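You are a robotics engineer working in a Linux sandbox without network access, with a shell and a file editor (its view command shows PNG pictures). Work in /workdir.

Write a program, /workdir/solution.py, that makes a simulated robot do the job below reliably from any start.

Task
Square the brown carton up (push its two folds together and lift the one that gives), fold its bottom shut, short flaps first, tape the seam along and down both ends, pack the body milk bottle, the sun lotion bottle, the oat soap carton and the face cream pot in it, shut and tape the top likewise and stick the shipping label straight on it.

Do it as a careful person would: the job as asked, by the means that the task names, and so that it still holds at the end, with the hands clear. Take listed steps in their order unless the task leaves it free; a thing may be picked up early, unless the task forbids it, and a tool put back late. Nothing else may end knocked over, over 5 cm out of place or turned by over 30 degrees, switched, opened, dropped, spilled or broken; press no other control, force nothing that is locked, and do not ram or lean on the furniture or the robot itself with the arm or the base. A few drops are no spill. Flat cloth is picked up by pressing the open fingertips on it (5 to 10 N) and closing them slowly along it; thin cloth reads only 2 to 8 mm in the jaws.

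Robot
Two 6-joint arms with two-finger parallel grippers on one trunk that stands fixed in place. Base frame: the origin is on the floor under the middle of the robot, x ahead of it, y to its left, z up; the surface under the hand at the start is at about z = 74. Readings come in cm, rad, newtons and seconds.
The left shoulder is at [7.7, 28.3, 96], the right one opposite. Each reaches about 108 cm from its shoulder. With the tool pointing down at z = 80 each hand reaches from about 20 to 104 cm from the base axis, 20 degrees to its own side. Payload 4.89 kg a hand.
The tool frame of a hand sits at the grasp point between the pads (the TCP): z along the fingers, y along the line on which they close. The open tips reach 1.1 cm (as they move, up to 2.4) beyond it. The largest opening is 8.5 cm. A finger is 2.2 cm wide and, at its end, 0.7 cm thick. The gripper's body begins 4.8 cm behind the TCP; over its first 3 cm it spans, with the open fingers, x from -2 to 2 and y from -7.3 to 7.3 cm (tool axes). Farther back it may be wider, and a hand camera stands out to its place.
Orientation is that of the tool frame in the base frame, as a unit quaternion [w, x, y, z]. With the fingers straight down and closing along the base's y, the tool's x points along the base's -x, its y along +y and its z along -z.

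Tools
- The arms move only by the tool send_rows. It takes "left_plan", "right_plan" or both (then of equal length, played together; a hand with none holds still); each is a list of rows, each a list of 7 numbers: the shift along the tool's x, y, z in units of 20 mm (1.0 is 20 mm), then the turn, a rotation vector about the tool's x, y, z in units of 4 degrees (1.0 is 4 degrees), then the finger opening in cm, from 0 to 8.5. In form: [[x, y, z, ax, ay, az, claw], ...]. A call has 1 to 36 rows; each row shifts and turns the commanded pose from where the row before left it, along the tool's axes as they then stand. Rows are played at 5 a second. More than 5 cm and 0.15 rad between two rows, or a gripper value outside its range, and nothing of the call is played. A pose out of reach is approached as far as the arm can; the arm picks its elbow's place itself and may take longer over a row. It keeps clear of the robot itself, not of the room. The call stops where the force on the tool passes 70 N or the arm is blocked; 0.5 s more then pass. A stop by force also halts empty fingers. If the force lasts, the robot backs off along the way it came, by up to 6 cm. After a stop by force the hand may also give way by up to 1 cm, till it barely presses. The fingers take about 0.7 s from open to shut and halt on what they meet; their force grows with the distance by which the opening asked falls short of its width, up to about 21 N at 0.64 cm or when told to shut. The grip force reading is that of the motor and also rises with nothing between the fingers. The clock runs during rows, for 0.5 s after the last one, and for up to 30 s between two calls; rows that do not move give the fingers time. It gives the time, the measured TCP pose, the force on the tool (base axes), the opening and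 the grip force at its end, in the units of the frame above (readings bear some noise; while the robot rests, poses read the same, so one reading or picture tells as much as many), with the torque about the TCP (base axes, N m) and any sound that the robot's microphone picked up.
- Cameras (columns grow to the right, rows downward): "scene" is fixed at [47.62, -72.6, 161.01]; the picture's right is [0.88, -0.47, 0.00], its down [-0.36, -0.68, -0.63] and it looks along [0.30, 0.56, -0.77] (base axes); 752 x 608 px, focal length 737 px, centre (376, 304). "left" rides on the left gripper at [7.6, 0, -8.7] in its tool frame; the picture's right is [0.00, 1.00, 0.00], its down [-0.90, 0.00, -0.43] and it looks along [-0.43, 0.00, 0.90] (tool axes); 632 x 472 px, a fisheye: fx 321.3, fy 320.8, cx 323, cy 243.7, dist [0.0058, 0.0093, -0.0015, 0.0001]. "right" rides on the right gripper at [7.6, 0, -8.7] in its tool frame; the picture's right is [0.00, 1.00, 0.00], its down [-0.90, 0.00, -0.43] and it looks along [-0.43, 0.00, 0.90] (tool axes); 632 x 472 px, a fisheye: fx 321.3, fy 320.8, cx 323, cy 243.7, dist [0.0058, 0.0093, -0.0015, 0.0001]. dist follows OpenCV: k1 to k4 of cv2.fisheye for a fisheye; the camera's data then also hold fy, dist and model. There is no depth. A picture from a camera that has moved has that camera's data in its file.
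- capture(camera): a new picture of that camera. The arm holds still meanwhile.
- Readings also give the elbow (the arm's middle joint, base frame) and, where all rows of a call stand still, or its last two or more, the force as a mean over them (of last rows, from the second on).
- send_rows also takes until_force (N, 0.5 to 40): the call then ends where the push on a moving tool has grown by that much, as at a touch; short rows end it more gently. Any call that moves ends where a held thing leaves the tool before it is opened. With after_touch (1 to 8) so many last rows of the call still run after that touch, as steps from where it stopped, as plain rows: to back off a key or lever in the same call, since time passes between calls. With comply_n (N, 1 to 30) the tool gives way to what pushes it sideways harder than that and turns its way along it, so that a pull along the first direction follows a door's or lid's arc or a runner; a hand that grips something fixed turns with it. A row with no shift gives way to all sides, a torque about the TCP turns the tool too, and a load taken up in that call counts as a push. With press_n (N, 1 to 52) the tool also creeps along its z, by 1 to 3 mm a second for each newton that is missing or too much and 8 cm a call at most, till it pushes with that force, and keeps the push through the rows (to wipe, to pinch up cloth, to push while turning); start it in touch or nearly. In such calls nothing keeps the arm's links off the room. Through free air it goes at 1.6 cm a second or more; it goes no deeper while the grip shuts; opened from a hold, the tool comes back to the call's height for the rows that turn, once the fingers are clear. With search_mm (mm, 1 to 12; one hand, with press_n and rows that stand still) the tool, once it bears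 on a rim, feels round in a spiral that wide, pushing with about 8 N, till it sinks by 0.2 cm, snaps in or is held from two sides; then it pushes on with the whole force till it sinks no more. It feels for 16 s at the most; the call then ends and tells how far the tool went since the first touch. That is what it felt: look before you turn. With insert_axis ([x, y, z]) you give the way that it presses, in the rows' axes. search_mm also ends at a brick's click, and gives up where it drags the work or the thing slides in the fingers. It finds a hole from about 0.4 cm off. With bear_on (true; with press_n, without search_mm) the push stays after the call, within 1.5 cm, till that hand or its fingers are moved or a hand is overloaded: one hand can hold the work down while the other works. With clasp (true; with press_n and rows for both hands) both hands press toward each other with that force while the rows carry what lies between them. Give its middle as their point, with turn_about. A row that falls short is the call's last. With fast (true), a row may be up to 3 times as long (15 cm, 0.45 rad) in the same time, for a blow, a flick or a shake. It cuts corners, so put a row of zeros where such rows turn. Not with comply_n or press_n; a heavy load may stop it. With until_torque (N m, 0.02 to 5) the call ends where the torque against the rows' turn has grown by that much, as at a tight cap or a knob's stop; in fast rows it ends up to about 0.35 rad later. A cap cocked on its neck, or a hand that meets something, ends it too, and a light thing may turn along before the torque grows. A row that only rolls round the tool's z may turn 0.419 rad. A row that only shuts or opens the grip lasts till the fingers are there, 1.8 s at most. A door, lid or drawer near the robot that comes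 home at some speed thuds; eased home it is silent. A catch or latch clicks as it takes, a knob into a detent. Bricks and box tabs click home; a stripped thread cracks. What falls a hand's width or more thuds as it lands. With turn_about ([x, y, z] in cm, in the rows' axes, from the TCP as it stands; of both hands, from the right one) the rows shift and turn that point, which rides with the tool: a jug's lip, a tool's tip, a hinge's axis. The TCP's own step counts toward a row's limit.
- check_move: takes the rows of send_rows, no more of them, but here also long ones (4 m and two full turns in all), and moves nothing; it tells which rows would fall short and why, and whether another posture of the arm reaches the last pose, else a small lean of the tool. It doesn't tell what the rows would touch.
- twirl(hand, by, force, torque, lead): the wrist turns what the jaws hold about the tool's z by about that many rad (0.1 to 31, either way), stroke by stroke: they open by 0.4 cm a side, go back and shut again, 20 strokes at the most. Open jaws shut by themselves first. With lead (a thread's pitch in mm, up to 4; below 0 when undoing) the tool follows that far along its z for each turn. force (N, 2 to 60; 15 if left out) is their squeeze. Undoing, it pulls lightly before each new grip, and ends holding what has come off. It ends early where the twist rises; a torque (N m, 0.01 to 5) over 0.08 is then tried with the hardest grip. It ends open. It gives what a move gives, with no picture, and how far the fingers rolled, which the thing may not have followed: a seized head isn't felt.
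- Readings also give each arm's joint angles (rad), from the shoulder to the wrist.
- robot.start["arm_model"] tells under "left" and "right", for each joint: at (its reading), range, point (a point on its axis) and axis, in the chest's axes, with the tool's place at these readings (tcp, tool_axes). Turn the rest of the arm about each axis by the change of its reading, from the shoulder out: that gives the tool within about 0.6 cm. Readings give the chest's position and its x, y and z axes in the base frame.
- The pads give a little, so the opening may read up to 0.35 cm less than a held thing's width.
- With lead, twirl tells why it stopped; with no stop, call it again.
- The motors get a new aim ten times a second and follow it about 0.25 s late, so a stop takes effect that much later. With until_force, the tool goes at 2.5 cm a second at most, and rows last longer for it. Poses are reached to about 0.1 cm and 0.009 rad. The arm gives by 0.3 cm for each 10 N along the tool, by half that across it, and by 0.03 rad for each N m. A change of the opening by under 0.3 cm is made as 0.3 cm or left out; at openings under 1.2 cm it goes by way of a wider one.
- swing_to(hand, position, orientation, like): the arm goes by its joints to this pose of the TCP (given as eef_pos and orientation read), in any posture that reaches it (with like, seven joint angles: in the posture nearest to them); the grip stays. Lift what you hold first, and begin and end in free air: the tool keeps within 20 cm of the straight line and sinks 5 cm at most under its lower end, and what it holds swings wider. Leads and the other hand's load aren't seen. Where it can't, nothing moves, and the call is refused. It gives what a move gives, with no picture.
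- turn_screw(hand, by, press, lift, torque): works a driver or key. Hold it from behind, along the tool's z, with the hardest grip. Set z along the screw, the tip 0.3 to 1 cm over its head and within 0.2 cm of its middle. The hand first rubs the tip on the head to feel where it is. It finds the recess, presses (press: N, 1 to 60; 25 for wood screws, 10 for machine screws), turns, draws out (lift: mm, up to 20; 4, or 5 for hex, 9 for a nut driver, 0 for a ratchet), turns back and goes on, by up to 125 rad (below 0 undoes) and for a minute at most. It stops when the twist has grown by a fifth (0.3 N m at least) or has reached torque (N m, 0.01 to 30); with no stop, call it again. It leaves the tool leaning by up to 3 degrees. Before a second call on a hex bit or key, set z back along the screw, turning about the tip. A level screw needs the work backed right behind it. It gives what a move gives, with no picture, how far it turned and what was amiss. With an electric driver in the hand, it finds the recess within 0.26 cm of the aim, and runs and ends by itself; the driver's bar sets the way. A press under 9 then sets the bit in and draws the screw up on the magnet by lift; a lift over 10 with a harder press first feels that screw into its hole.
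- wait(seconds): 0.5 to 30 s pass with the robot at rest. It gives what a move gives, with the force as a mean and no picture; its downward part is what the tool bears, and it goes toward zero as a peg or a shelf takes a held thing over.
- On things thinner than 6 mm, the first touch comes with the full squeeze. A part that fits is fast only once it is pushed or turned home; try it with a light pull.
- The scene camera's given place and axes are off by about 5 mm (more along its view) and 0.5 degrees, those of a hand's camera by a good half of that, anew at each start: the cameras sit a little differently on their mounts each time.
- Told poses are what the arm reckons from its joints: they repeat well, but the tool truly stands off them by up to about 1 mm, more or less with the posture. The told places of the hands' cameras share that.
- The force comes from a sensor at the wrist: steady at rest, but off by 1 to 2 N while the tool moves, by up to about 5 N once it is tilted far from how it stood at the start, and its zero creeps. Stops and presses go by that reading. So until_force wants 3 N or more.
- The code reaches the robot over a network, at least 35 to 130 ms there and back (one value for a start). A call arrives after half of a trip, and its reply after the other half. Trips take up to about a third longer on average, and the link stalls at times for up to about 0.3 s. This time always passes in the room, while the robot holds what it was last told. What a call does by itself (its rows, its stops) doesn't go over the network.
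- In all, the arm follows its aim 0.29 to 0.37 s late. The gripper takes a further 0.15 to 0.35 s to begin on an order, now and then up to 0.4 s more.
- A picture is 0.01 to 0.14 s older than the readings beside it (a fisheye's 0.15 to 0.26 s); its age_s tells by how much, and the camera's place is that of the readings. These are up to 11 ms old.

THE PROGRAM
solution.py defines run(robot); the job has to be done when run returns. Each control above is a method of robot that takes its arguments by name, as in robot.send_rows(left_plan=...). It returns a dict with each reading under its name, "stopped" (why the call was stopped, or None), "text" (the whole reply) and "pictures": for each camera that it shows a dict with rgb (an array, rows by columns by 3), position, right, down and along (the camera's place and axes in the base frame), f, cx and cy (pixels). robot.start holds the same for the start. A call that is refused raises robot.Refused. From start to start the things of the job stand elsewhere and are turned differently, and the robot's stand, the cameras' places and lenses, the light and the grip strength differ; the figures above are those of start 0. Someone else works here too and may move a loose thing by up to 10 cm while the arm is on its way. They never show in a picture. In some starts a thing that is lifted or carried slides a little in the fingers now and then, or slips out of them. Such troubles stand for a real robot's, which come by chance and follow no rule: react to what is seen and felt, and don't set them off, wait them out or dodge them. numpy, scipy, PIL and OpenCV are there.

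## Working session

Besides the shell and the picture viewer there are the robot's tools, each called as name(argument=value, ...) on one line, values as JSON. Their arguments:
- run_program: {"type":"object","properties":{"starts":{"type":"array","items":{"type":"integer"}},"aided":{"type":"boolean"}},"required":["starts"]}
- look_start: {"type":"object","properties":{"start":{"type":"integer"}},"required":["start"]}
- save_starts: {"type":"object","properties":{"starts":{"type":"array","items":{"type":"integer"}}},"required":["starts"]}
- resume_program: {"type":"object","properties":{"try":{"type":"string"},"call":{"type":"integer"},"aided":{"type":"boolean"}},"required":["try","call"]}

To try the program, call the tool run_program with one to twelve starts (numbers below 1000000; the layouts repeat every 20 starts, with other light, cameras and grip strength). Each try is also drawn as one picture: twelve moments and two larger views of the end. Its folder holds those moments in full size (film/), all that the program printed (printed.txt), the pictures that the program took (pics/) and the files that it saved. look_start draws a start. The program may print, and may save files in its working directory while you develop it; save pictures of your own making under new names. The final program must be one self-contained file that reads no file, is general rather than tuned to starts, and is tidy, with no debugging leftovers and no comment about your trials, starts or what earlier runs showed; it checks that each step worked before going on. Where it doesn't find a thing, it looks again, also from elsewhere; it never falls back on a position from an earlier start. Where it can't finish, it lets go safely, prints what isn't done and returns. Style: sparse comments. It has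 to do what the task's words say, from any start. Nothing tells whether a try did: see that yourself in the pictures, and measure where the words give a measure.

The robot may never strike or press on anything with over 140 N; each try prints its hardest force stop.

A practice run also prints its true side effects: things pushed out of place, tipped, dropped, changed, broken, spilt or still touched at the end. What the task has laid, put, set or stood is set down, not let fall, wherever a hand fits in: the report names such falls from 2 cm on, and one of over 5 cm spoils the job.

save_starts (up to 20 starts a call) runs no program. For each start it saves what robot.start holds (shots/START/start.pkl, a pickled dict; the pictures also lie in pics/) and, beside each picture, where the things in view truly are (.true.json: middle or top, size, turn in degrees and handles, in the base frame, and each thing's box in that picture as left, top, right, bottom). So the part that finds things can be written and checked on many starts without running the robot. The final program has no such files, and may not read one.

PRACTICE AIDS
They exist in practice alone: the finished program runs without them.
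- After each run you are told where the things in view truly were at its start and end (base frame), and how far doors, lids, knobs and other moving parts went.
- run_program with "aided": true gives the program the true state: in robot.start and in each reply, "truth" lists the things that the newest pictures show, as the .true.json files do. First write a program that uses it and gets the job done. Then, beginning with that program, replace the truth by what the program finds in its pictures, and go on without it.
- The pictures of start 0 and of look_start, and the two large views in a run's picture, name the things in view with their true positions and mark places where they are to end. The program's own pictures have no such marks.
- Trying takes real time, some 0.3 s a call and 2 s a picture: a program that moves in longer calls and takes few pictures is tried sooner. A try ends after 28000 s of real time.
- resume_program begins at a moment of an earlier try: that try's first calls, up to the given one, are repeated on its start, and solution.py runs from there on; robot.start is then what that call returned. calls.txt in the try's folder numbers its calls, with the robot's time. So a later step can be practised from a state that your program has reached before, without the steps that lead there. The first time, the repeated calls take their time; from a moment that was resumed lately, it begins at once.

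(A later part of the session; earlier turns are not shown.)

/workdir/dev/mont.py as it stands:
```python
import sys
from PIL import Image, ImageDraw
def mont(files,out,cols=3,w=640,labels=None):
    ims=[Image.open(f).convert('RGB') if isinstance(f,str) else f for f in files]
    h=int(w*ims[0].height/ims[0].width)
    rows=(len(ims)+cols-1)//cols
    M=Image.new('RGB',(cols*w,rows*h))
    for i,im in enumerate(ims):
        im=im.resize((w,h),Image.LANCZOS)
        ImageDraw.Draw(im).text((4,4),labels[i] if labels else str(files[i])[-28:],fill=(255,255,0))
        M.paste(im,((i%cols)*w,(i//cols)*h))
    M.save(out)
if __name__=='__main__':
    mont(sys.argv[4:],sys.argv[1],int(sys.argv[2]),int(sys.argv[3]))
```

View /workdir/view/a.png

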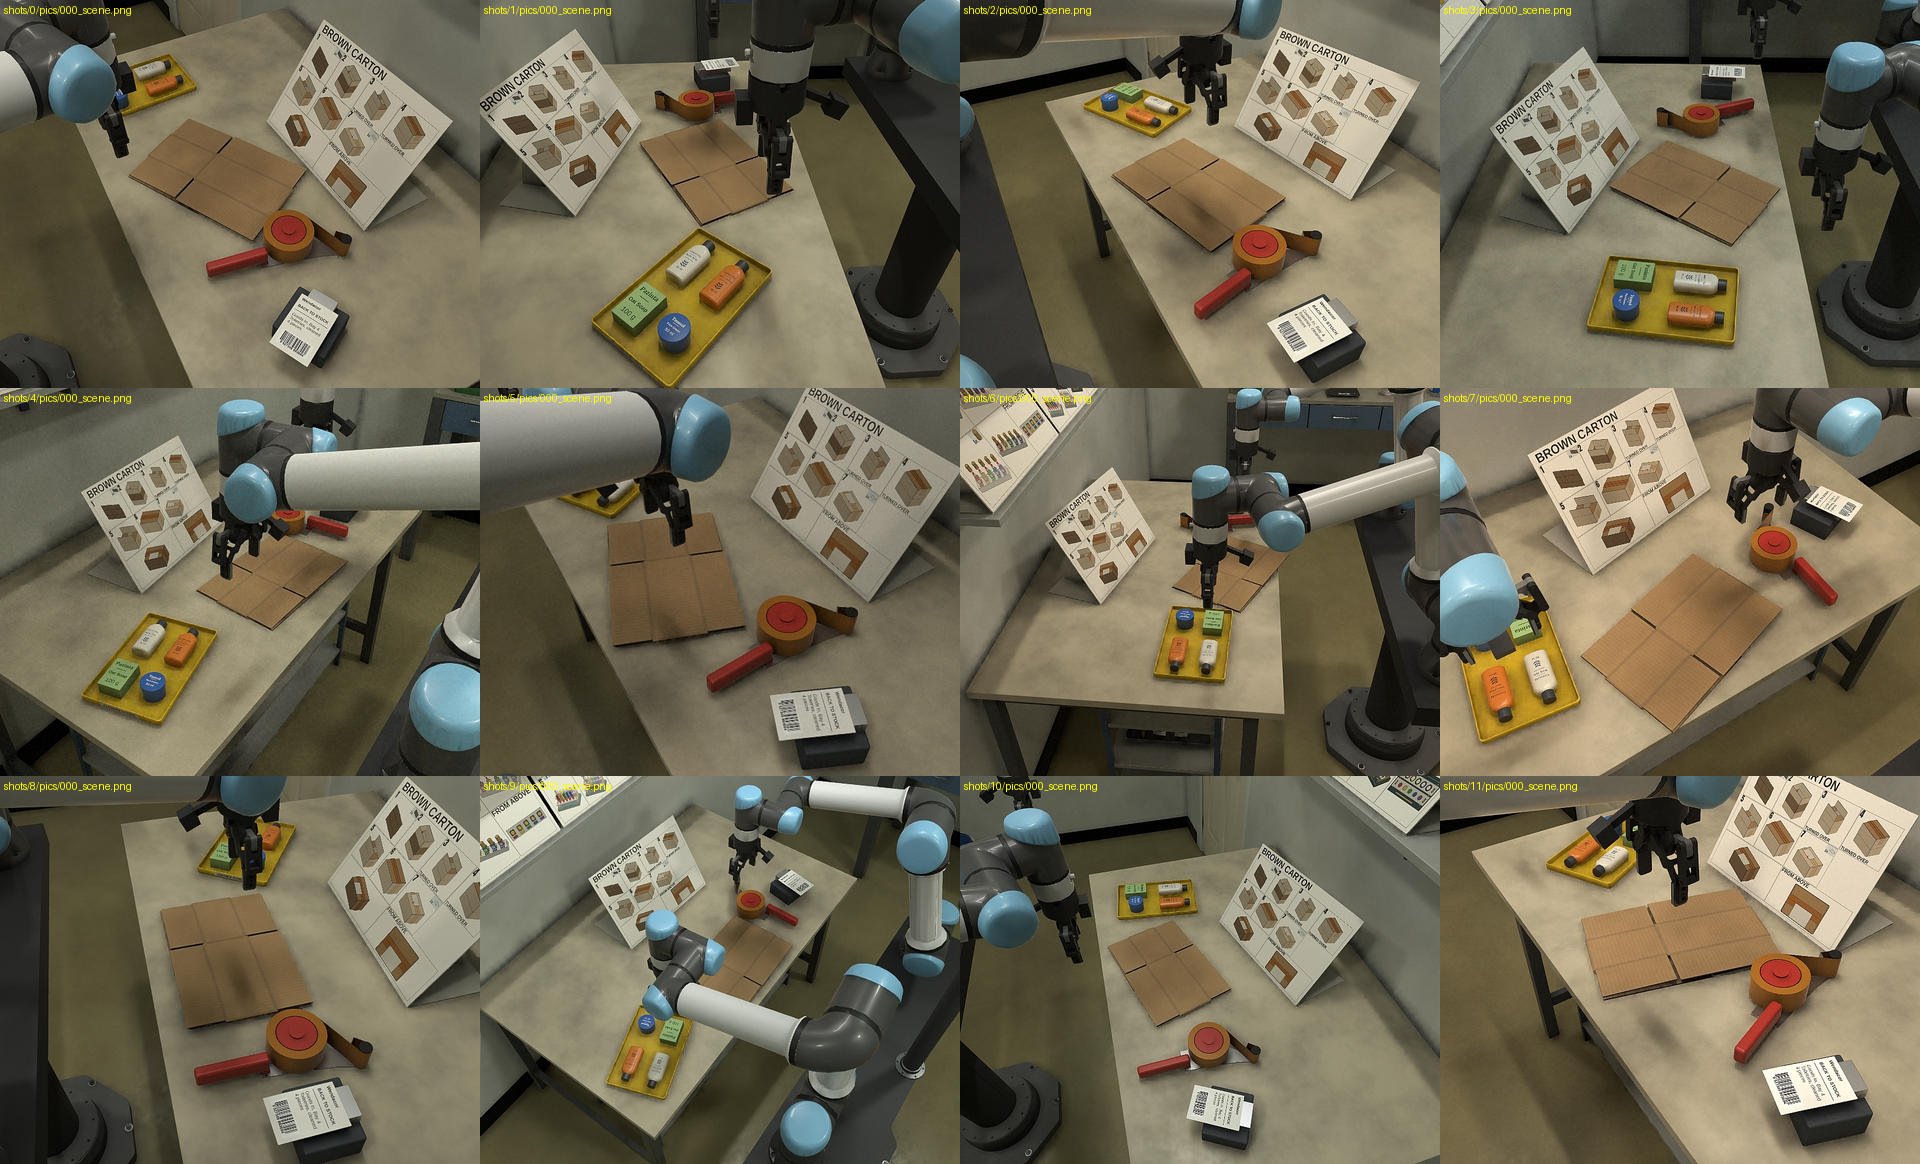

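View /workdir/view/b.png

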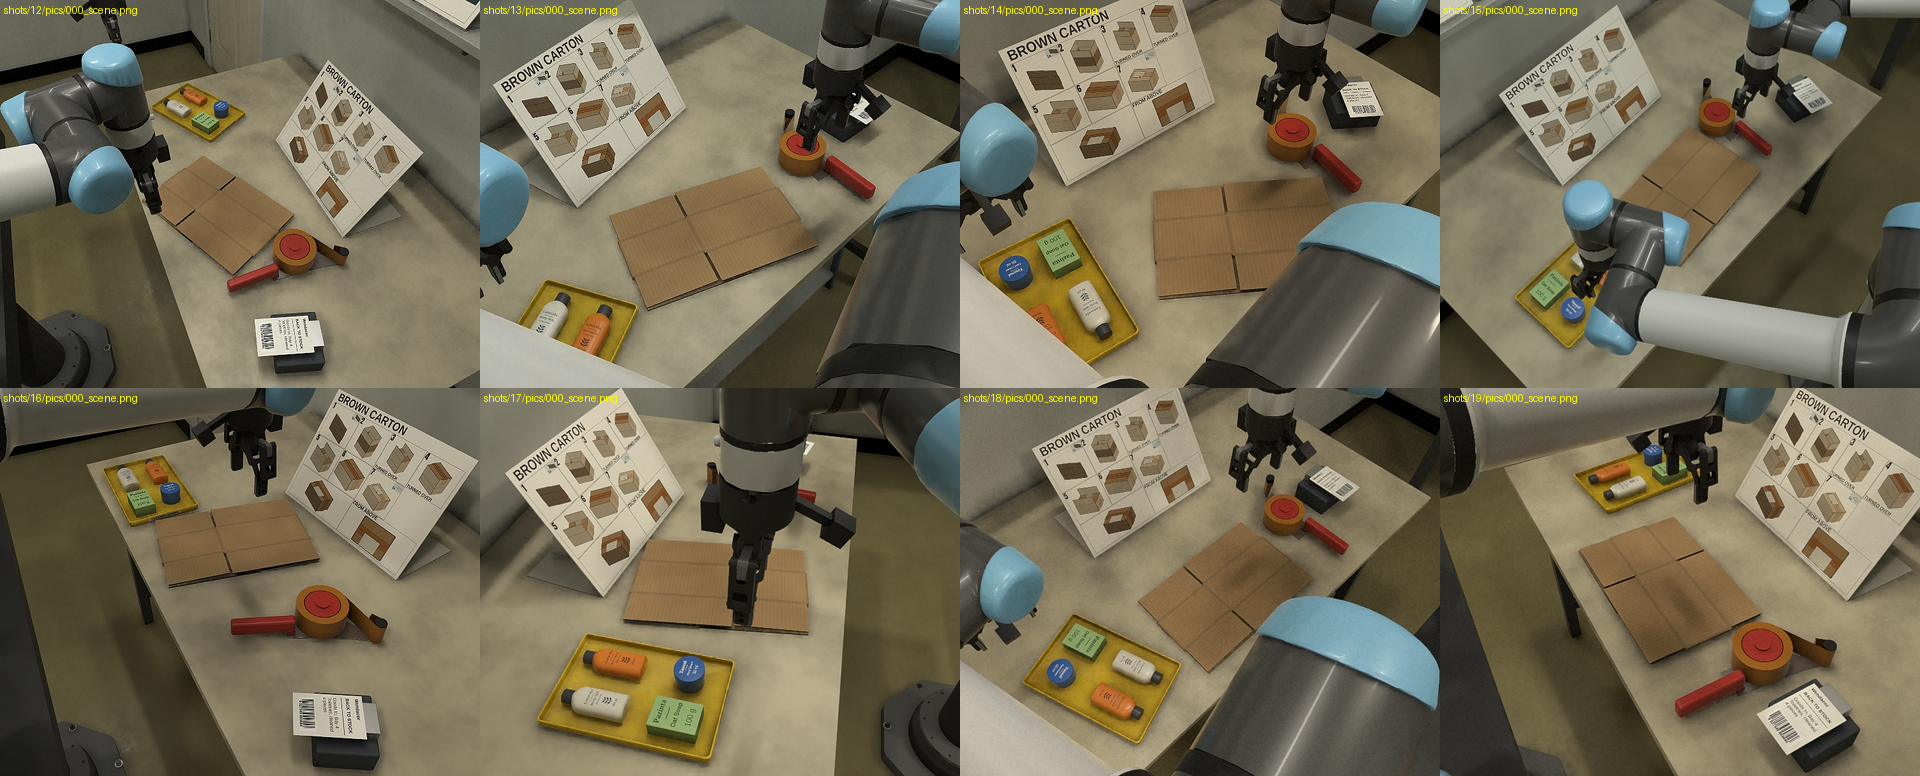

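```bash
cd /workdir; cat > dev/base.py <<'E'
import math
import numpy as np
import cv2
from scipy.spatial.transform import Rotation as Rot

X, Y, Z = np.eye(3)
HANDS = ("left", "right")


def vec(*a):
    return np.array(a, float)


def unit(v):
    v = np.asarray(v, float)
    return v / np.linalg.norm(v)


def turn(axis, deg):
    return Rot.from_rotvec(unit(axis) * math.radians(deg)).as_matrix()


def frame(z, y=None, x=None):
    """Tool axes with the fingers along z and the closing line (or x) as near as given."""
    z = unit(z)
    if y is None:
        y = np.cross(z, x)
    y = unit(y - z * np.dot(y, z))
    return np.column_stack([np.cross(y, z), y, z])


def down(deg=0.0):
    return turn(Z, deg) @ frame(-Z, Y)


def quat(R):
    x, y, z, w = Rot.from_matrix(R).as_quat()
    return [float(w), float(x), float(y), float(z)]


def rotvec(R):
    return Rot.from_matrix(R).as_rotvec()


class Arms:
    def __init__(self, robot):
        self.robot = robot
        self.gap = {h: 8.5 for h in HANDS}
        self.take(robot.start)

    def take(self, reply):
        self.last = reply
        if "left_eef_pos" in reply:
            self.state = reply
        return reply

    def pos(self, h):
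        return np.array(self.state[h + "_eef_pos"], float)

    def rot(self, h):
        w, x, y, z = self.state[h + "_orientation"]
        return Rot.from_quat([x, y, z, w]).as_matrix()

    def force(self, h):
        return np.array(self.state[h + "_contact_force"], float)

    def rows(self, h, path, step, dturn):
        p, R = self.pos(h), self.rot(h)
        out = []
        for q, S, g in path:
            n = max(1, math.ceil(max(np.linalg.norm(q - p) / step, np.linalg.norm(rotvec(R.T @ S)) / dturn) - 1e-6))
            d, w = (q - p) / n, rotvec(R.T @ S) / n
            for _ in range(n):
                out.append([*(R.T @ d / 2.0), *(np.degrees(w) / 4.0), g])
                R = R @ Rot.from_rotvec(w).as_matrix()
            p = q
        return [[float(v) for v in r] for r in out]

    def go(self, h, p=None, R=None, g=None, step=3.0, dturn=0.12, **kw):
        p = self.pos(h) if p is None else np.asarray(p, float)
        R = self.rot(h) if R is None else R
        if g is not None:
            self.gap[h] = g
        rows = self.rows(h, [(p, R, self.gap[h])], step, dturn)
        for i in range(0, len(rows), 36):
            r = self.take(self.robot.send_rows(**{h + "_plan": rows[i:i + 36]}, **kw))
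            if r["stopped"]:
                break
        return r
E
cat > dev/t1.py <<'E'
def run(robot):
    A = Arms(robot)
    print([m for m in dir(robot) if not m.startswith('_')])
    T = {t['name']: t for t in robot.start['truth']} if isinstance(robot.start['truth'], list) else robot.start['truth']
    print(T)
    def cam(h, eye, target, up=Z):
        a = unit(np.array(target, float) - eye)
        r = unit(np.cross(a, up))
        d = np.cross(a, r)
        C = np.column_stack([r, d, a])
        Ct = np.column_stack([[0, 1, 0], [-0.903, 0, -0.43], [-0.43, 0, 0.903]])
        R = Rot.from_matrix(C @ Ct.T).as_matrix()
        p = np.array(eye, float) - R @ vec(7.6, 0, -8.7)
        r = A.go(h, p, R)
        print(h, p, r['text'], list(r.keys()), list(r['pictures']))
        r = robot.capture(camera=h)
        print(r['text'], list(r.keys()))
    # board
    cam('right', vec(62, -8, 108), vec(88, -5, 88), -Z)
    cam('right', vec(70, 0, 103), vec(88, 0, 90), -Z)
    cam('right', vec(70, -12, 103), vec(88, -12, 90), -Z)
    cam('right', vec(70, -12, 95), vec(85, -12, 80), -Z)
    cam('right', vec(70, 0, 95), vec(85, 0, 80), -Z)
    A.go('right', vec(60,-20,105), down())
    # gun
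    cam('right', vec(57, -29.5, 101), vec(57.01, -29.5, 74), -X)
    cam('right', vec(66, -27, 95), vec(66.01, -27, 74), -X)
    cam('right', vec(50, -44, 100), vec(57, -44, 80), -X)
    cam('left', vec(50, 0, 110), vec(55, 0, 74), -X)
    print(robot.check_move(left_plan=[[0,0,-50,0,0,0,8]]))
    print(robot.wait(seconds=0.5))
E
cat dev/base.py dev/t1.py > solution.py
```

```text
(no output)
```

run_program(starts=[8], aided=true)

```text
start 8: the program ran to its end; ended at 24 s after 21 calls; force stops 0; side effects: none; picture: runs/002_start8/film.png
truly, at the start (base frame, cm): brown carton middle [54.8, 6.2, 74.2], turned -90.0 degrees; body milk bottle middle [70.2, 44.4, 75.7], turned -35.0 degrees; brown carton inside top [50.3, 6.2, 81.8], turned -90.0 degrees; sun lotion bottle middle [77.1, 39.6, 75.7], turned -35.0 degrees; oat soap carton middle [62.2, 32.8, 75.9], turned -35.0 degrees; face cream pot middle [69.1, 28.0, 76.4], turned -35.0 degrees; shipping label middle [56.3, -44.0, 81.5], turned -90.0 degrees; brown carton back wall middle [54.8, -8.8, 75.1], turned to 178.0 degrees (shut 90.0, open 0.0); brown carton right wall middle [54.8, -12.3, 74.4], turned to 2.0 degrees (shut 90.0, open 0.0); brown carton back top flap middle [63.7, -8.8, 75.1], turned to 0.0 degrees (shut 90.0, open 0.0); brown carton back bottom flap middle [45.9, -8.8, 75.1], turned to 0.0 degrees (shut 90.0, open 0.0); brown carton right top flap middle [63.3, -12.3, 74.4], turned to -0.0 degrees (shut 90.0, open 0.0); brown carton right bottom flap middle [46.3, -12.3, 74.4], turned to -0.0 degrees (shut 90.0, open 0.0); yellow kit tray middle [69.9, 36.6, 74.9], turned -35.0 degrees; red tape gun middle [56.8, -29.5, 76.9], turned 0.0 degrees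; brown carton front top flap middle [63.7, 6.2, 74.2], turned to 0.0 degrees (shut 90.0, open 0.0)
truly, at the end (base frame, cm): body milk bottle middle [70.2, 44.4, 75.7], turned -35.0 degrees; brown carton inside top [50.3, 6.2, 81.8], turned -90.0 degrees; sun lotion bottle middle [77.1, 39.6, 75.7], turned -35.0 degrees; oat soap carton middle [62.2, 32.8, 75.9], turned -35.0 degrees; face cream pot middle [69.1, 28.0, 76.4], turned -35.0 degrees; shipping label middle [56.3, -44.0, 81.5], turned -90.0 degrees; label feeder middle [58.8, -44.0, 77.7], turned -90.0 degrees; red tape gun middle [56.8, -29.5, 76.9], turned 0.0 degrees; brown carton back wall middle [54.8, -8.8, 75.1], turned to 178.0 degrees (shut 90.0, open 0.0); brown carton left wall middle [54.8, 9.7, 74.8], turned to 2.0 degrees (shut 90.0, open 0.0); brown carton back bottom flap middle [45.9, -8.8, 75.1], turned to 0.0 degrees (shut 90.0, open 0.0); brown carton front bottom flap middle [45.9, 6.2, 74.2], turned to 0.0 degrees (shut 90.0, open 0.0); brown carton back top flap middle [63.7, -8.8, 75.1], turned to 0.0 degrees (shut 90.0, open 0.0); brown carton front top flap middle [63.7, 6.2, 74.2], turned to 0.0 degrees (shut 90.0, open 0.0); brown carton left bottom flap middle [46.3, 9.7, 74.8], turned to 0.0 degrees (shut 90.0, open 0.0); brown carton left top flap middle [63.3, 9.7, 74.8], turned to 0.0 degrees (shut 90.0, open 0.0)
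truly, parts that move: brown carton back wall turns from 90 (shut) to 0 (open) degrees: 178 at the start, 178 to 178 on the way, 178 at the end; brown carton right wall turns from 90 (shut) to 0 (open) degrees: 2 at the start, 2 to 2 on the way, 2 at the end; brown carton back top flap turns from 90 (shut) to 0 (open) degrees: 0 at the start, 0 to 0 on the way, 0 at the end; brown carton back bottom flap turns from 90 (shut) to 0 (open) degrees: 0 at the start, 0 to 0 on the way, 0 at the end; brown carton right top flap turns from 90 (shut) to 0 (open) degrees: -0 at the start, -0 to -0 on the way, -0 at the end; brown carton right bottom flap turns from 90 (shut) to 0 (open) degrees: -0 at the start, -0 to -0 on the way, -0 at the end; brown carton front top flap turns from 90 (shut) to 0 (open) degrees: 0 at the start, 0 to 0 on the way, 0 at the end; brown carton left top flap turns from 90 (shut) to 0 (open) degrees: 0 at the start, 0 to 0 on the way, 0 at the end
lotion bottle', 'centre': [77.1, 39.6, 75.7], 'size': [4.6, 2.6, 11.1], 'yaw': -35.0, 'tilt': 90, 'foot_top_z': [74.4, 77.0]}, {'name': 'oat soap carton', 'centre': [62.2, 32.8, 75.9], 'size': [5.5, 8.0, 3.0], 'yaw': -35.0, 'tilt': 0, 'foot_top_z': [74.4, 77.4]}, {'name': 'face cream pot', 'centre': [69.1, 28.0, 76.4], 'size': [5.4, 5.4, 4.0], 'yaw': -35.0, 'tilt': 0, 'foot_top_z': [74.4, 78.4]}, {'name': 'shipping label', 'centre': [56.3, -44.0, 81.5], 'size': [7.6, 11.4, 0.0], 'yaw': -90.0, 'tilt': 0, 'foot_top_z': [81.4, 81.6]}, {'name': 'label feeder', 'centre': [58.8, -44.0, 77.7], 'size': [11.0, 11.0, 7.5], 'yaw': -90.0, 'tilt': 0, 'foot_top_z': [74.0, 81.5]}, {'name': 'red tape gun', 'centre': [56.8, -29.5, 76.9], 'size': [30.7, 12.5, 5.8], 'yaw': 0.0, 'tilt': 0, 'foot_top_z': [74.0, 79.8], 'handles':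 [[47.4, -31.2, 76.9]]}, {'name': 'brown carton back wall', 'centre': [54.8, -8.8, 75.1], 'moves': 'turns', 'axis': [-1.0, 0.0, 0.0], 'pivot': [54.8, -19.8, 74.9], 'now': 178.0, 'shut_open': [90.0, 0.0]}, {'name': 'brown carton left wall', 'centre': [54.8, 9.7, 74.8], 'moves': 'turns', 'axis': [-1.0, 0.0, 0.0], 'pivot': [54.8, 2.2, 74.9], 'now': 2.0, 'shut_open': [90.0, 0.0]}, {'name': 'brown carton back bottom flap', 'centre': [45.9, -8.8, 75.1], 'handles': [[42.9, -12.4, 75.1]], 'moves': 'turns', 'axis': [0.0, -1.0, 0.0], 'pivot': [49.7, -8.8, 75.1], 'now': 0.0, 'shut_open': [90.0, 0.0]}, {'name': 'brown carton front bottom flap', 'centre': [45.9, 6.2, 74.2], 'handles': [[42.9, 9.8, 74.2]], 'moves': 'turns', 'axis': [0.0, 1.0, 0.0], 'pivot': [49.7, 6.2, 74.2], 'now': 0.0, 'shut_open': [90.0, 0.0]}, {'name': 'brown carton back top flap', 'centre': [63.7, -8.8, 75.1], 'handles': [[66.7, -8.8, 75.1]], 'moves': 'turns', 'axis': [0.0, 1.0, 0.0], 'pivot': [59.9, -8.8, 75.1], 'now': 0.0, 'shut_open': [90.0, 0.0]}, {'name': 'brown carton front top flap', 'centre': [63.7, 6.2, 74.2], 'handles': [[66.7, 6.2, 74.2]], 'moves': 'turns', 'axis': [0.0, -1.0, 0.0], 'pivot': [59.9, 6.2, 74.2], 'now': 0.0, 'shut_open': [90.0, 0.0]}, {'name': 'brown carton left bottom flap', 'centre': [46.3, 9.7, 74.8], 'handles': [[43.3, 7.3, 74.9]], 'moves': 'turns', 'axis': [0.0, -1.0, 0.03], 'pivot': [50.1, 9.7, 74.8], 'now': 0.0, 'shut_open': [90.0, 0.0]}, {'name': 'brown carton left top flap', 'centre': [63.3, 9.7, 74.8], 'handles': [[66.3, 9.7, 74.8]], 'moves': 'turns', 'axis': [0.0, 1.0, -0.03], 'pivot': [59.5, 9.7, 74.8], 'now': 0.0, 'shut_open': [90.0, 0.0]}], 'pictures': {}}
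```

```bash
cd /workdir; ls -R runs/002_start8 | head -70; cat runs/002_start8/calls.txt; cut -c1-600 runs/002_start8/printed.txt | head -70
```

```text
runs/002_start8:
calls.txt
film
film.png
pics
printed.txt
solution.py

runs/002_start8/film:
00_0s.png
01_0s.png
02_6s.png
03_6s.png
04_6s.png
05_12s.png
06_12s.png
07_19s.png
08_19s.png
09_19s.png
10_24s.png
11_24s.png

runs/002_start8/pics:
000_left.json
000_left.png
000_right.json
000_right.png
000_scene.json
000_scene.png
002_right.json
002_right.png
004_right.json
004_right.png
007_right.json
007_right.png
009_right.json
009_right.png
011_right.json
011_right.png
015_right.json
015_right.png
017_right.json
017_right.png
020_right.json
020_right.png
022_left.json
022_left.png
1 2.0 s send_rows
2 2.1 s capture
3 3.7 s send_rows
4 3.9 s capture
5 5.7 s send_rows
6 5.8 s capture
7 7.4 s send_rows
8 7.5 s capture
9 9.3 s send_rows
10 9.5 s capture
11 12.5 s send_rows
12 14.5 s send_rows
13 14.6 s capture
14 16.4 s send_rows
15 16.5 s capture
16 18.9 s send_rows
17 19.0 s capture
18 22.3 s send_rows
19 22.4 s capture
20 22.5 s check_move
21 23.6 s wait
['Refused', 'start']
{'brown carton': {'name': 'brown carton', 'centre': [54.8, 6.2, 74.2], 'size': [22.0, 10.1, 0.4], 'yaw': -90.0, 'tilt': 0, 'foot_top_z': [74.0, 74.3]}, 'body milk bottle': {'name': 'body milk bottle', 'centre': [70.2, 44.4, 75.7], 'size': [4.6, 2.6, 11.1], 'yaw': -35.0, 'tilt': 90, 'foot_top_z': [74.4, 77.0]}, 'brown carton inside': {'name': 'brown carton inside', 'top': [50.3, 6.2, 81.8], 'size': [20.8, 13.8], 'yaw': -90.0}, 'sun lotion bottle': {'name': 'sun lotion bottle', 'centre': [77.1, 39.6, 75.7], 'size': [4.6, 2.6, 11.1], 'yaw': -35.0, 'tilt': 90, 'foot_top_z': [74.4, 77.0]}, 'oat soa
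right [ 72.66192717  -6.76977763 103.72684402] clock: 2.0
left_eef_pos: [55.09, 35.92, 100.87]
left_orientation: [0.0, 0.0, 1.0, 0.0]
left_contact_force: [0.2, 0.2, -0.3]
left_ft_torque: [-0.03, 0.02, 0.0]
left_finger_gap: 8.52
left_grip_force: 0.1
left_joint angles: [-0.15, 0.017, 0.0, 1.902, 1.922, 1.571, -0.15]
left_elbow: [6.87, 41.4, 138.52]
right_eef_pos: [72.63, -6.75, 103.74]
right_orientation: [0.233, -0.056, 0.971, 0.013]
right_contact_force: [0.2, -0.2, -0.2]
right_ft_torque: [0.0, -0.03, 0.03]
right_finger_gap: 8.52
right_grip_force: 0.1
right_joint angles: [0.34, 0.442, 0.0, 1.484, 2.386, 1.674, 0.202]
right_elbow: [22.9, -35.31, 134.4]
right joints allow a turn about the tool's z of: [2.793, -3.142]
chest position: [0.02, -0.0, 96.03]
chest axes: [[1.0, 0.0, 0.0], [0.0, 1.0, 0.0], [0.0, 0.0, 1.0]] ['stopped', 'text', 'clock', 'left_eef_pos', 'left_orientation', 'left_contact_force', 'left_ft_torque', 'left_finger_gap', 'left_grip_force', 'left_joint angles', 'left_elbow', 'right_eef_pos', 'right_orientation', 'right_contact_force', 'right_ft_torque', 'right_finger_gap', 'right_grip_force', 'right_joint angles', 'right_elbow', "right joints allow a turn about the tool's z of", 'chest position', 'chest axes', 'truth', 'pictures'] []
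taken ['stopped', 'text', 'taken', 'truth', 'pictures']
right [80.84418592  0.         99.01833806] clock: 3.7
left_eef_pos: [55.09, 35.94, 100.87]
left_orientation: [0.0, 0.0, 1.0, 0.0]
left_contact_force: [-0.6, 0.0, 0.8]
left_ft_torque: [-0.02, -0.09, 0.01]
left_finger_gap: 8.52
left_grip_force: 0.0
left_joint angles: [-0.15, 0.017, 0.0, 1.902, 1.922, 1.571, -0.15]
left_elbow: [6.87, 41.4, 138.52]
right_eef_pos: [80.85, 0.04, 99.11]
right_orientation: [0.249, -0.001, 0.968, -0.001]
right_contact_force: [0.1, -0.2, -0.3]
right_ft_torque: [0.01, -0.06, 0.02]
right_finger_gap: 8.52
right_grip_force: 0.0
right_joint angles: [0.41, 0.731, 0.0, 1.147, 2.346, 1.766, 0.363]
right_elbow: [31.82, -30.01, 127.61]
right joints allow a turn about the tool's z of: [2.618, -3.316]
chest position: [0.02, 0.01, 96.03]
chest axes: [[1.0, 0.0001, 0.0], [-0.0001, 1.0, -0.0001], [0.0, 0.0001, 1.0]] ['stopped', 'text', 'clock', 'left_eef_pos', 'left_orientation', 'left_contact_force', 'left_ft_torque', 'left_finger_gap', 'left_grip_force', 'left_joint angles', 'left_elbow', 'right_eef_pos', 'right_orientation', 'right_contact_force', 'right_ft_torque', 'right_finger_gap', 'right_grip_force', 'right_joint angles', 'right_elbow', "right joints allow a turn about the tool's z of", 'chest position', 'chest axes', 'truth', 'pictures'] []
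taken ['stopped', 'text', 'taken', 'truth', 'pictures']
right [ 80.84418592 -12.          99.01833806] clock: 5.7
left_eef_pos: [55.09, 35.9, 100.87]
left_orientation: [0.0, 0.0, 1.0, 0.0]
left_contact_force: [0.7, 0.3, 0.6]
left_ft_torque: [-0.06, 0.1, 0.0]
left_finger_gap: 8.52
left_grip_force: 0.2
left_joint angles: [-0.15, 0.017, 0.0, 1.902, 1.92, 1.571, -0.15]
left_elbow: [6.87, 41.4, 138.52]
right_eef_pos: [80.86, -12.06, 98.94]
right_orientation: [0.248, 0.0, 0.969, 0.002]
right_contact_force: [0.3, -0.4, -0.2]
right_ft_torque: [0.03, 0.01, 0.05]
right_finger_gap: 8.52
right_grip_force: 0.0
right_joint angles: [0.248, 0.597, 0.0, 1.386, 2.471, 1.684, 0.218]
right_elbow: [29.01, -35.48, 131.19]
right joints allow a turn about the tool's z of: [2.793, -3.142]
chest position: [0.02, -0.01, 96.03]
chest axes: [[1.0, -0.0001, 0.0], [0.0001, 1.0, 0.0001], [0.0, -0.0001, 1.0]] ['stopped', 'text', 'clock', 'left_eef_pos', 'left_orientation', 'left_contact_force', 'left_ft_torque', 'left_finger_gap', 'left_grip_force', 'left_joint angles', 'left_elbow', 'right_eef_pos', 'right_orientation', 'right_contact_force', 'right_ft_torque', 'right_finger_gap', 'right_grip_force', 'right_joint angles', 'right_elbow', "right joints allow a turn about the tool's z of", 'chest position', 'chest axes', 'truth', 'pictures'] []
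taken ['stopped', 'text', 'taken', 'truth', 'pictures']
right [ 80.07181652 -12.          89.34239344] clock: 7.4
left_eef_pos: [55.09, 35.92, 100.87]
left_orientation: [0.0, 0.0, 1.0, 0.0]
left_contact_force: [0.6, 0.4, 0.9]
left_ft_torque: [-0.06, 0.08, 0.0]
```

View /workdir/runs/002_start8/film.png

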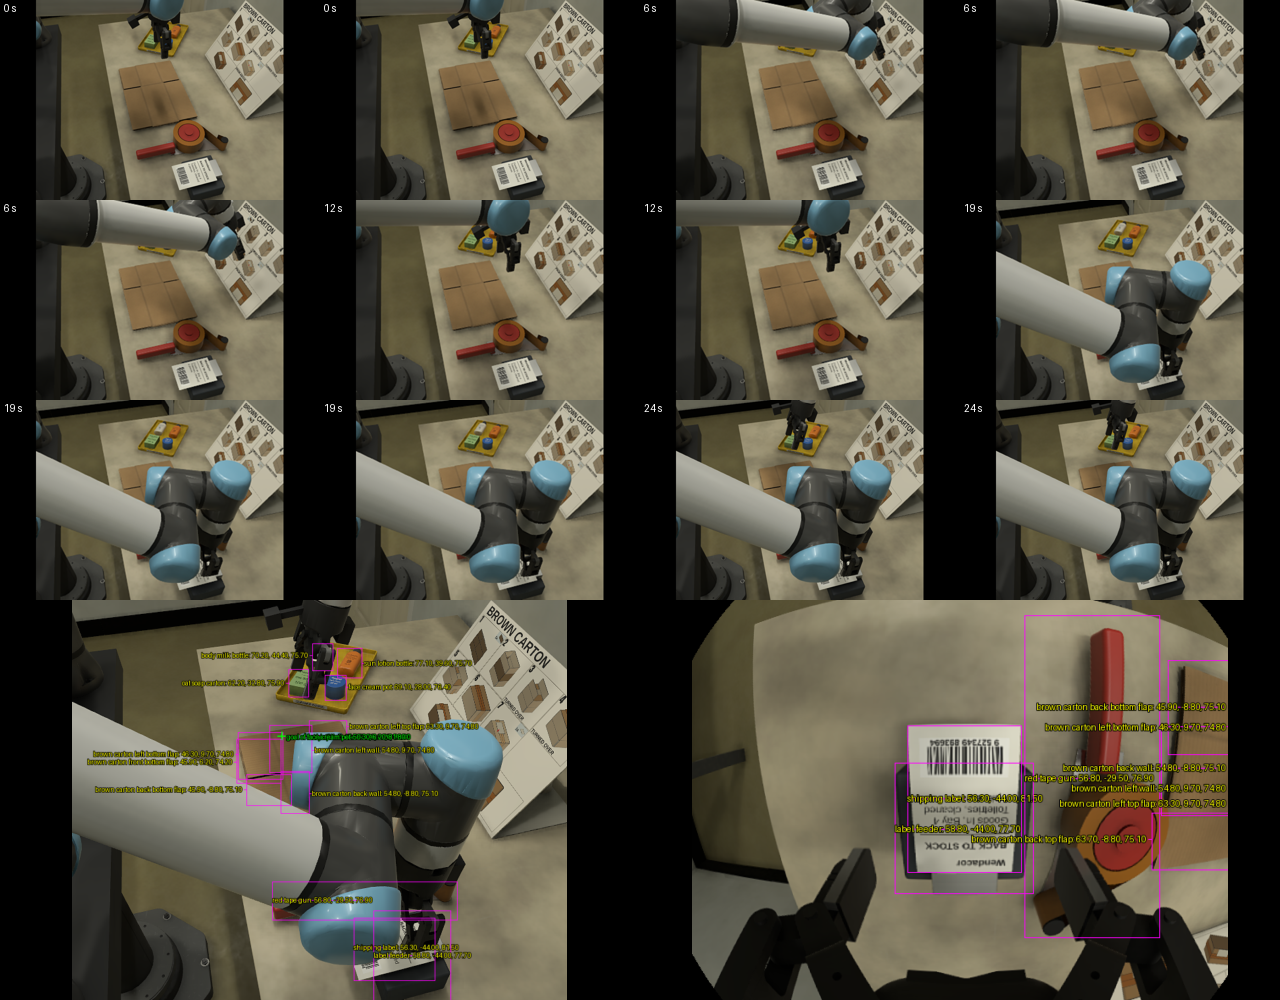

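```bash
cd /workdir; python3 - <<'E'
from PIL import Image
import sys; sys.path.insert(0,'dev')
from mont import mont
P='runs/002_start8/pics/'
mont([Image.open(P+f'{i:03d}_right.png').rotate(180) for i in (4,7,11,9)],'view/a.png',2,950,labels='abcd')
mont([P+'015_right.png',P+'017_right.png',P+'020_right.png',P+'022_left.png'],'view/b.png',2,950)
E
tail -30 runs/002_start8/printed.txt | cut -c1-700
```

```text
right_grip_force: 0.1
right_joint angles: [-0.295, 0.215, 0.0, 1.95, 2.061, 1.595, -0.293]
right_elbow: [14.92, -43.99, 137.48]
right joints allow a turn about the tool's z of: [3.316, -2.618]
chest position: [0.01, -0.0, 96.03]
chest axes: [[1.0, -0.0001, 0.0001], [0.0001, 1.0, 0.0], [-0.0001, 0.0, 1.0]] ['stopped', 'text', 'clock', 'left_eef_pos', 'left_orientation', 'left_contact_force', 'left_ft_torque', 'left_finger_gap', 'left_grip_force', 'left_joint angles', 'left_elbow', 'right_eef_pos', 'right_orientation', 'right_contact_force', 'right_ft_torque', 'right_finger_gap', 'right_grip_force', 'right_joint angles', 'right_elbow', "right joints allow a turn about the tool's z of", 'chest position', 'chest axes', 'truth', 'pictures'] []
taken ['stopped', 'text', 'taken', 'truth', 'pictures']
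left [54.6217291   0.         99.41276145] clock: 22.3
left_eef_pos: [54.6, -0.01, 99.37]
left_orientation: [-0.152, 0.001, 0.988, 0.001]
left_contact_force: [0.0, 0.3, 1.1]
left_ft_torque: [-0.09, -0.02, 0.02]
left_finger_gap: 8.52
left_grip_force: 0.1
left_joint angles: [0.452, 0.508, 0.0, 1.267, 1.497, 1.442, 0.433]
left_elbow: [24.31, 32.31, 133.09]
right_eef_pos: [56.58, -44.06, 90.53]
right_orientation: [-0.054, 0.001, 0.999, 0.002]
right_contact_force: [0.2, -0.2, 0.0]
right_ft_torque: [0.02, 0.05, -0.01]
right_finger_gap: 8.52
right_grip_force: 0.0
right_joint angles: [-0.295, 0.215, 0.0, 1.95, 2.059, 1.597, -0.291]
right_elbow: [14.8, -44.01, 137.5]
left joints allow a turn about the tool's z of: [3.491, -2.618]
chest position: [0.02, -0.01, 96.03]
chest axes: [[1.0, -0.0001, 0.0], [0.0001, 1.0, 0.0001], [0.0, -0.0001, 1.0]] ['stopped', 'text', 'clock', 'left_eef_pos', 'left_orientation', 'left_contact_force', 'left_ft_torque', 'left_finger_gap', 'left_grip_force', 'left_joint angles', 'left_elbow', 'right_eef_pos', 'right_orientation', 'right_contact_force', 'right_ft_torque', 'right_finger_gap', 'right_grip_force', 'right_joint angles', 'right_elbow', "left joints allow a turn about the tool's z of", 'chest position', 'chest axes', 'truth', 'pictures'] []
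taken ['stopped', 'text', 'taken', 'truth', 'pictures']
{'stopped': None, 'text': 'left hand would fall short: row 1 (row 1: joint 3 at its end (1 is at the shoulder); short by 78.0 cm and 0.0 rad; no clear posture reaches the last pose from here)', 'left hand would fall short': 'row 1 (row 1: joint 3 at its end (1 is at the shoulder); short by 78.0 cm and 0.0 rad; no clear posture reaches the last pose from here)', 'truth': [{'name': 'body milk bottle', 'centre': [70.2, 44.4, 75.7], 'size': [4.6, 2.6, 11.1], 'yaw': -35.0, 'tilt': 90, 'foot_top_z': [74.4, 77.0]}, {'name': 'brown carton inside', 'top': [50.3, 6.2, 81.8], 'size': [20.8, 13.8], 'yaw': -90.0}, {'name': 'sun lotion bottle', 'centre': [77.1, 39.6, 75.7], 'size': [4.6, 2.6, 11.1], 'yaw'
{'stopped': None, 'text': 'clock: 23.6\nleft_eef_pos: [54.6, 0.04, 99.38]\nleft_orientation: [-0.153, 0.001, 0.988, 0.0]\nleft_contact_force: [0.3, 0.5, 1.5]\nleft_mean force: [0.36, 0.47, 1.39]\nleft_ft_torque: [-0.1, -0.02, 0.02]\nleft_finger_gap: 8.52\nleft_grip_force: 0.1\nleft_joint angles: [0.452, 0.506, 0.0, 1.269, 1.497, 1.44, 0.431]\nleft_elbow: [24.2, 32.4, 133.19]\nright_eef_pos: [56.58, -44.04, 90.53]\nright_orientation: [-0.054, 0.001, 0.999, 0.002]\nright_contact_force: [0.3, 0.0, 0.1]\nright_mean force: [0.21, -0.08, -0.08]\nright_ft_torque: [0.02, 0.06, -0.02]\nright_finger_gap: 8.52\nright_grip_force: 0.1\nright_joint angles: [-0.295, 0.215, 0.0, 1.95, 2.059, 1.597, -0.291]\
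```

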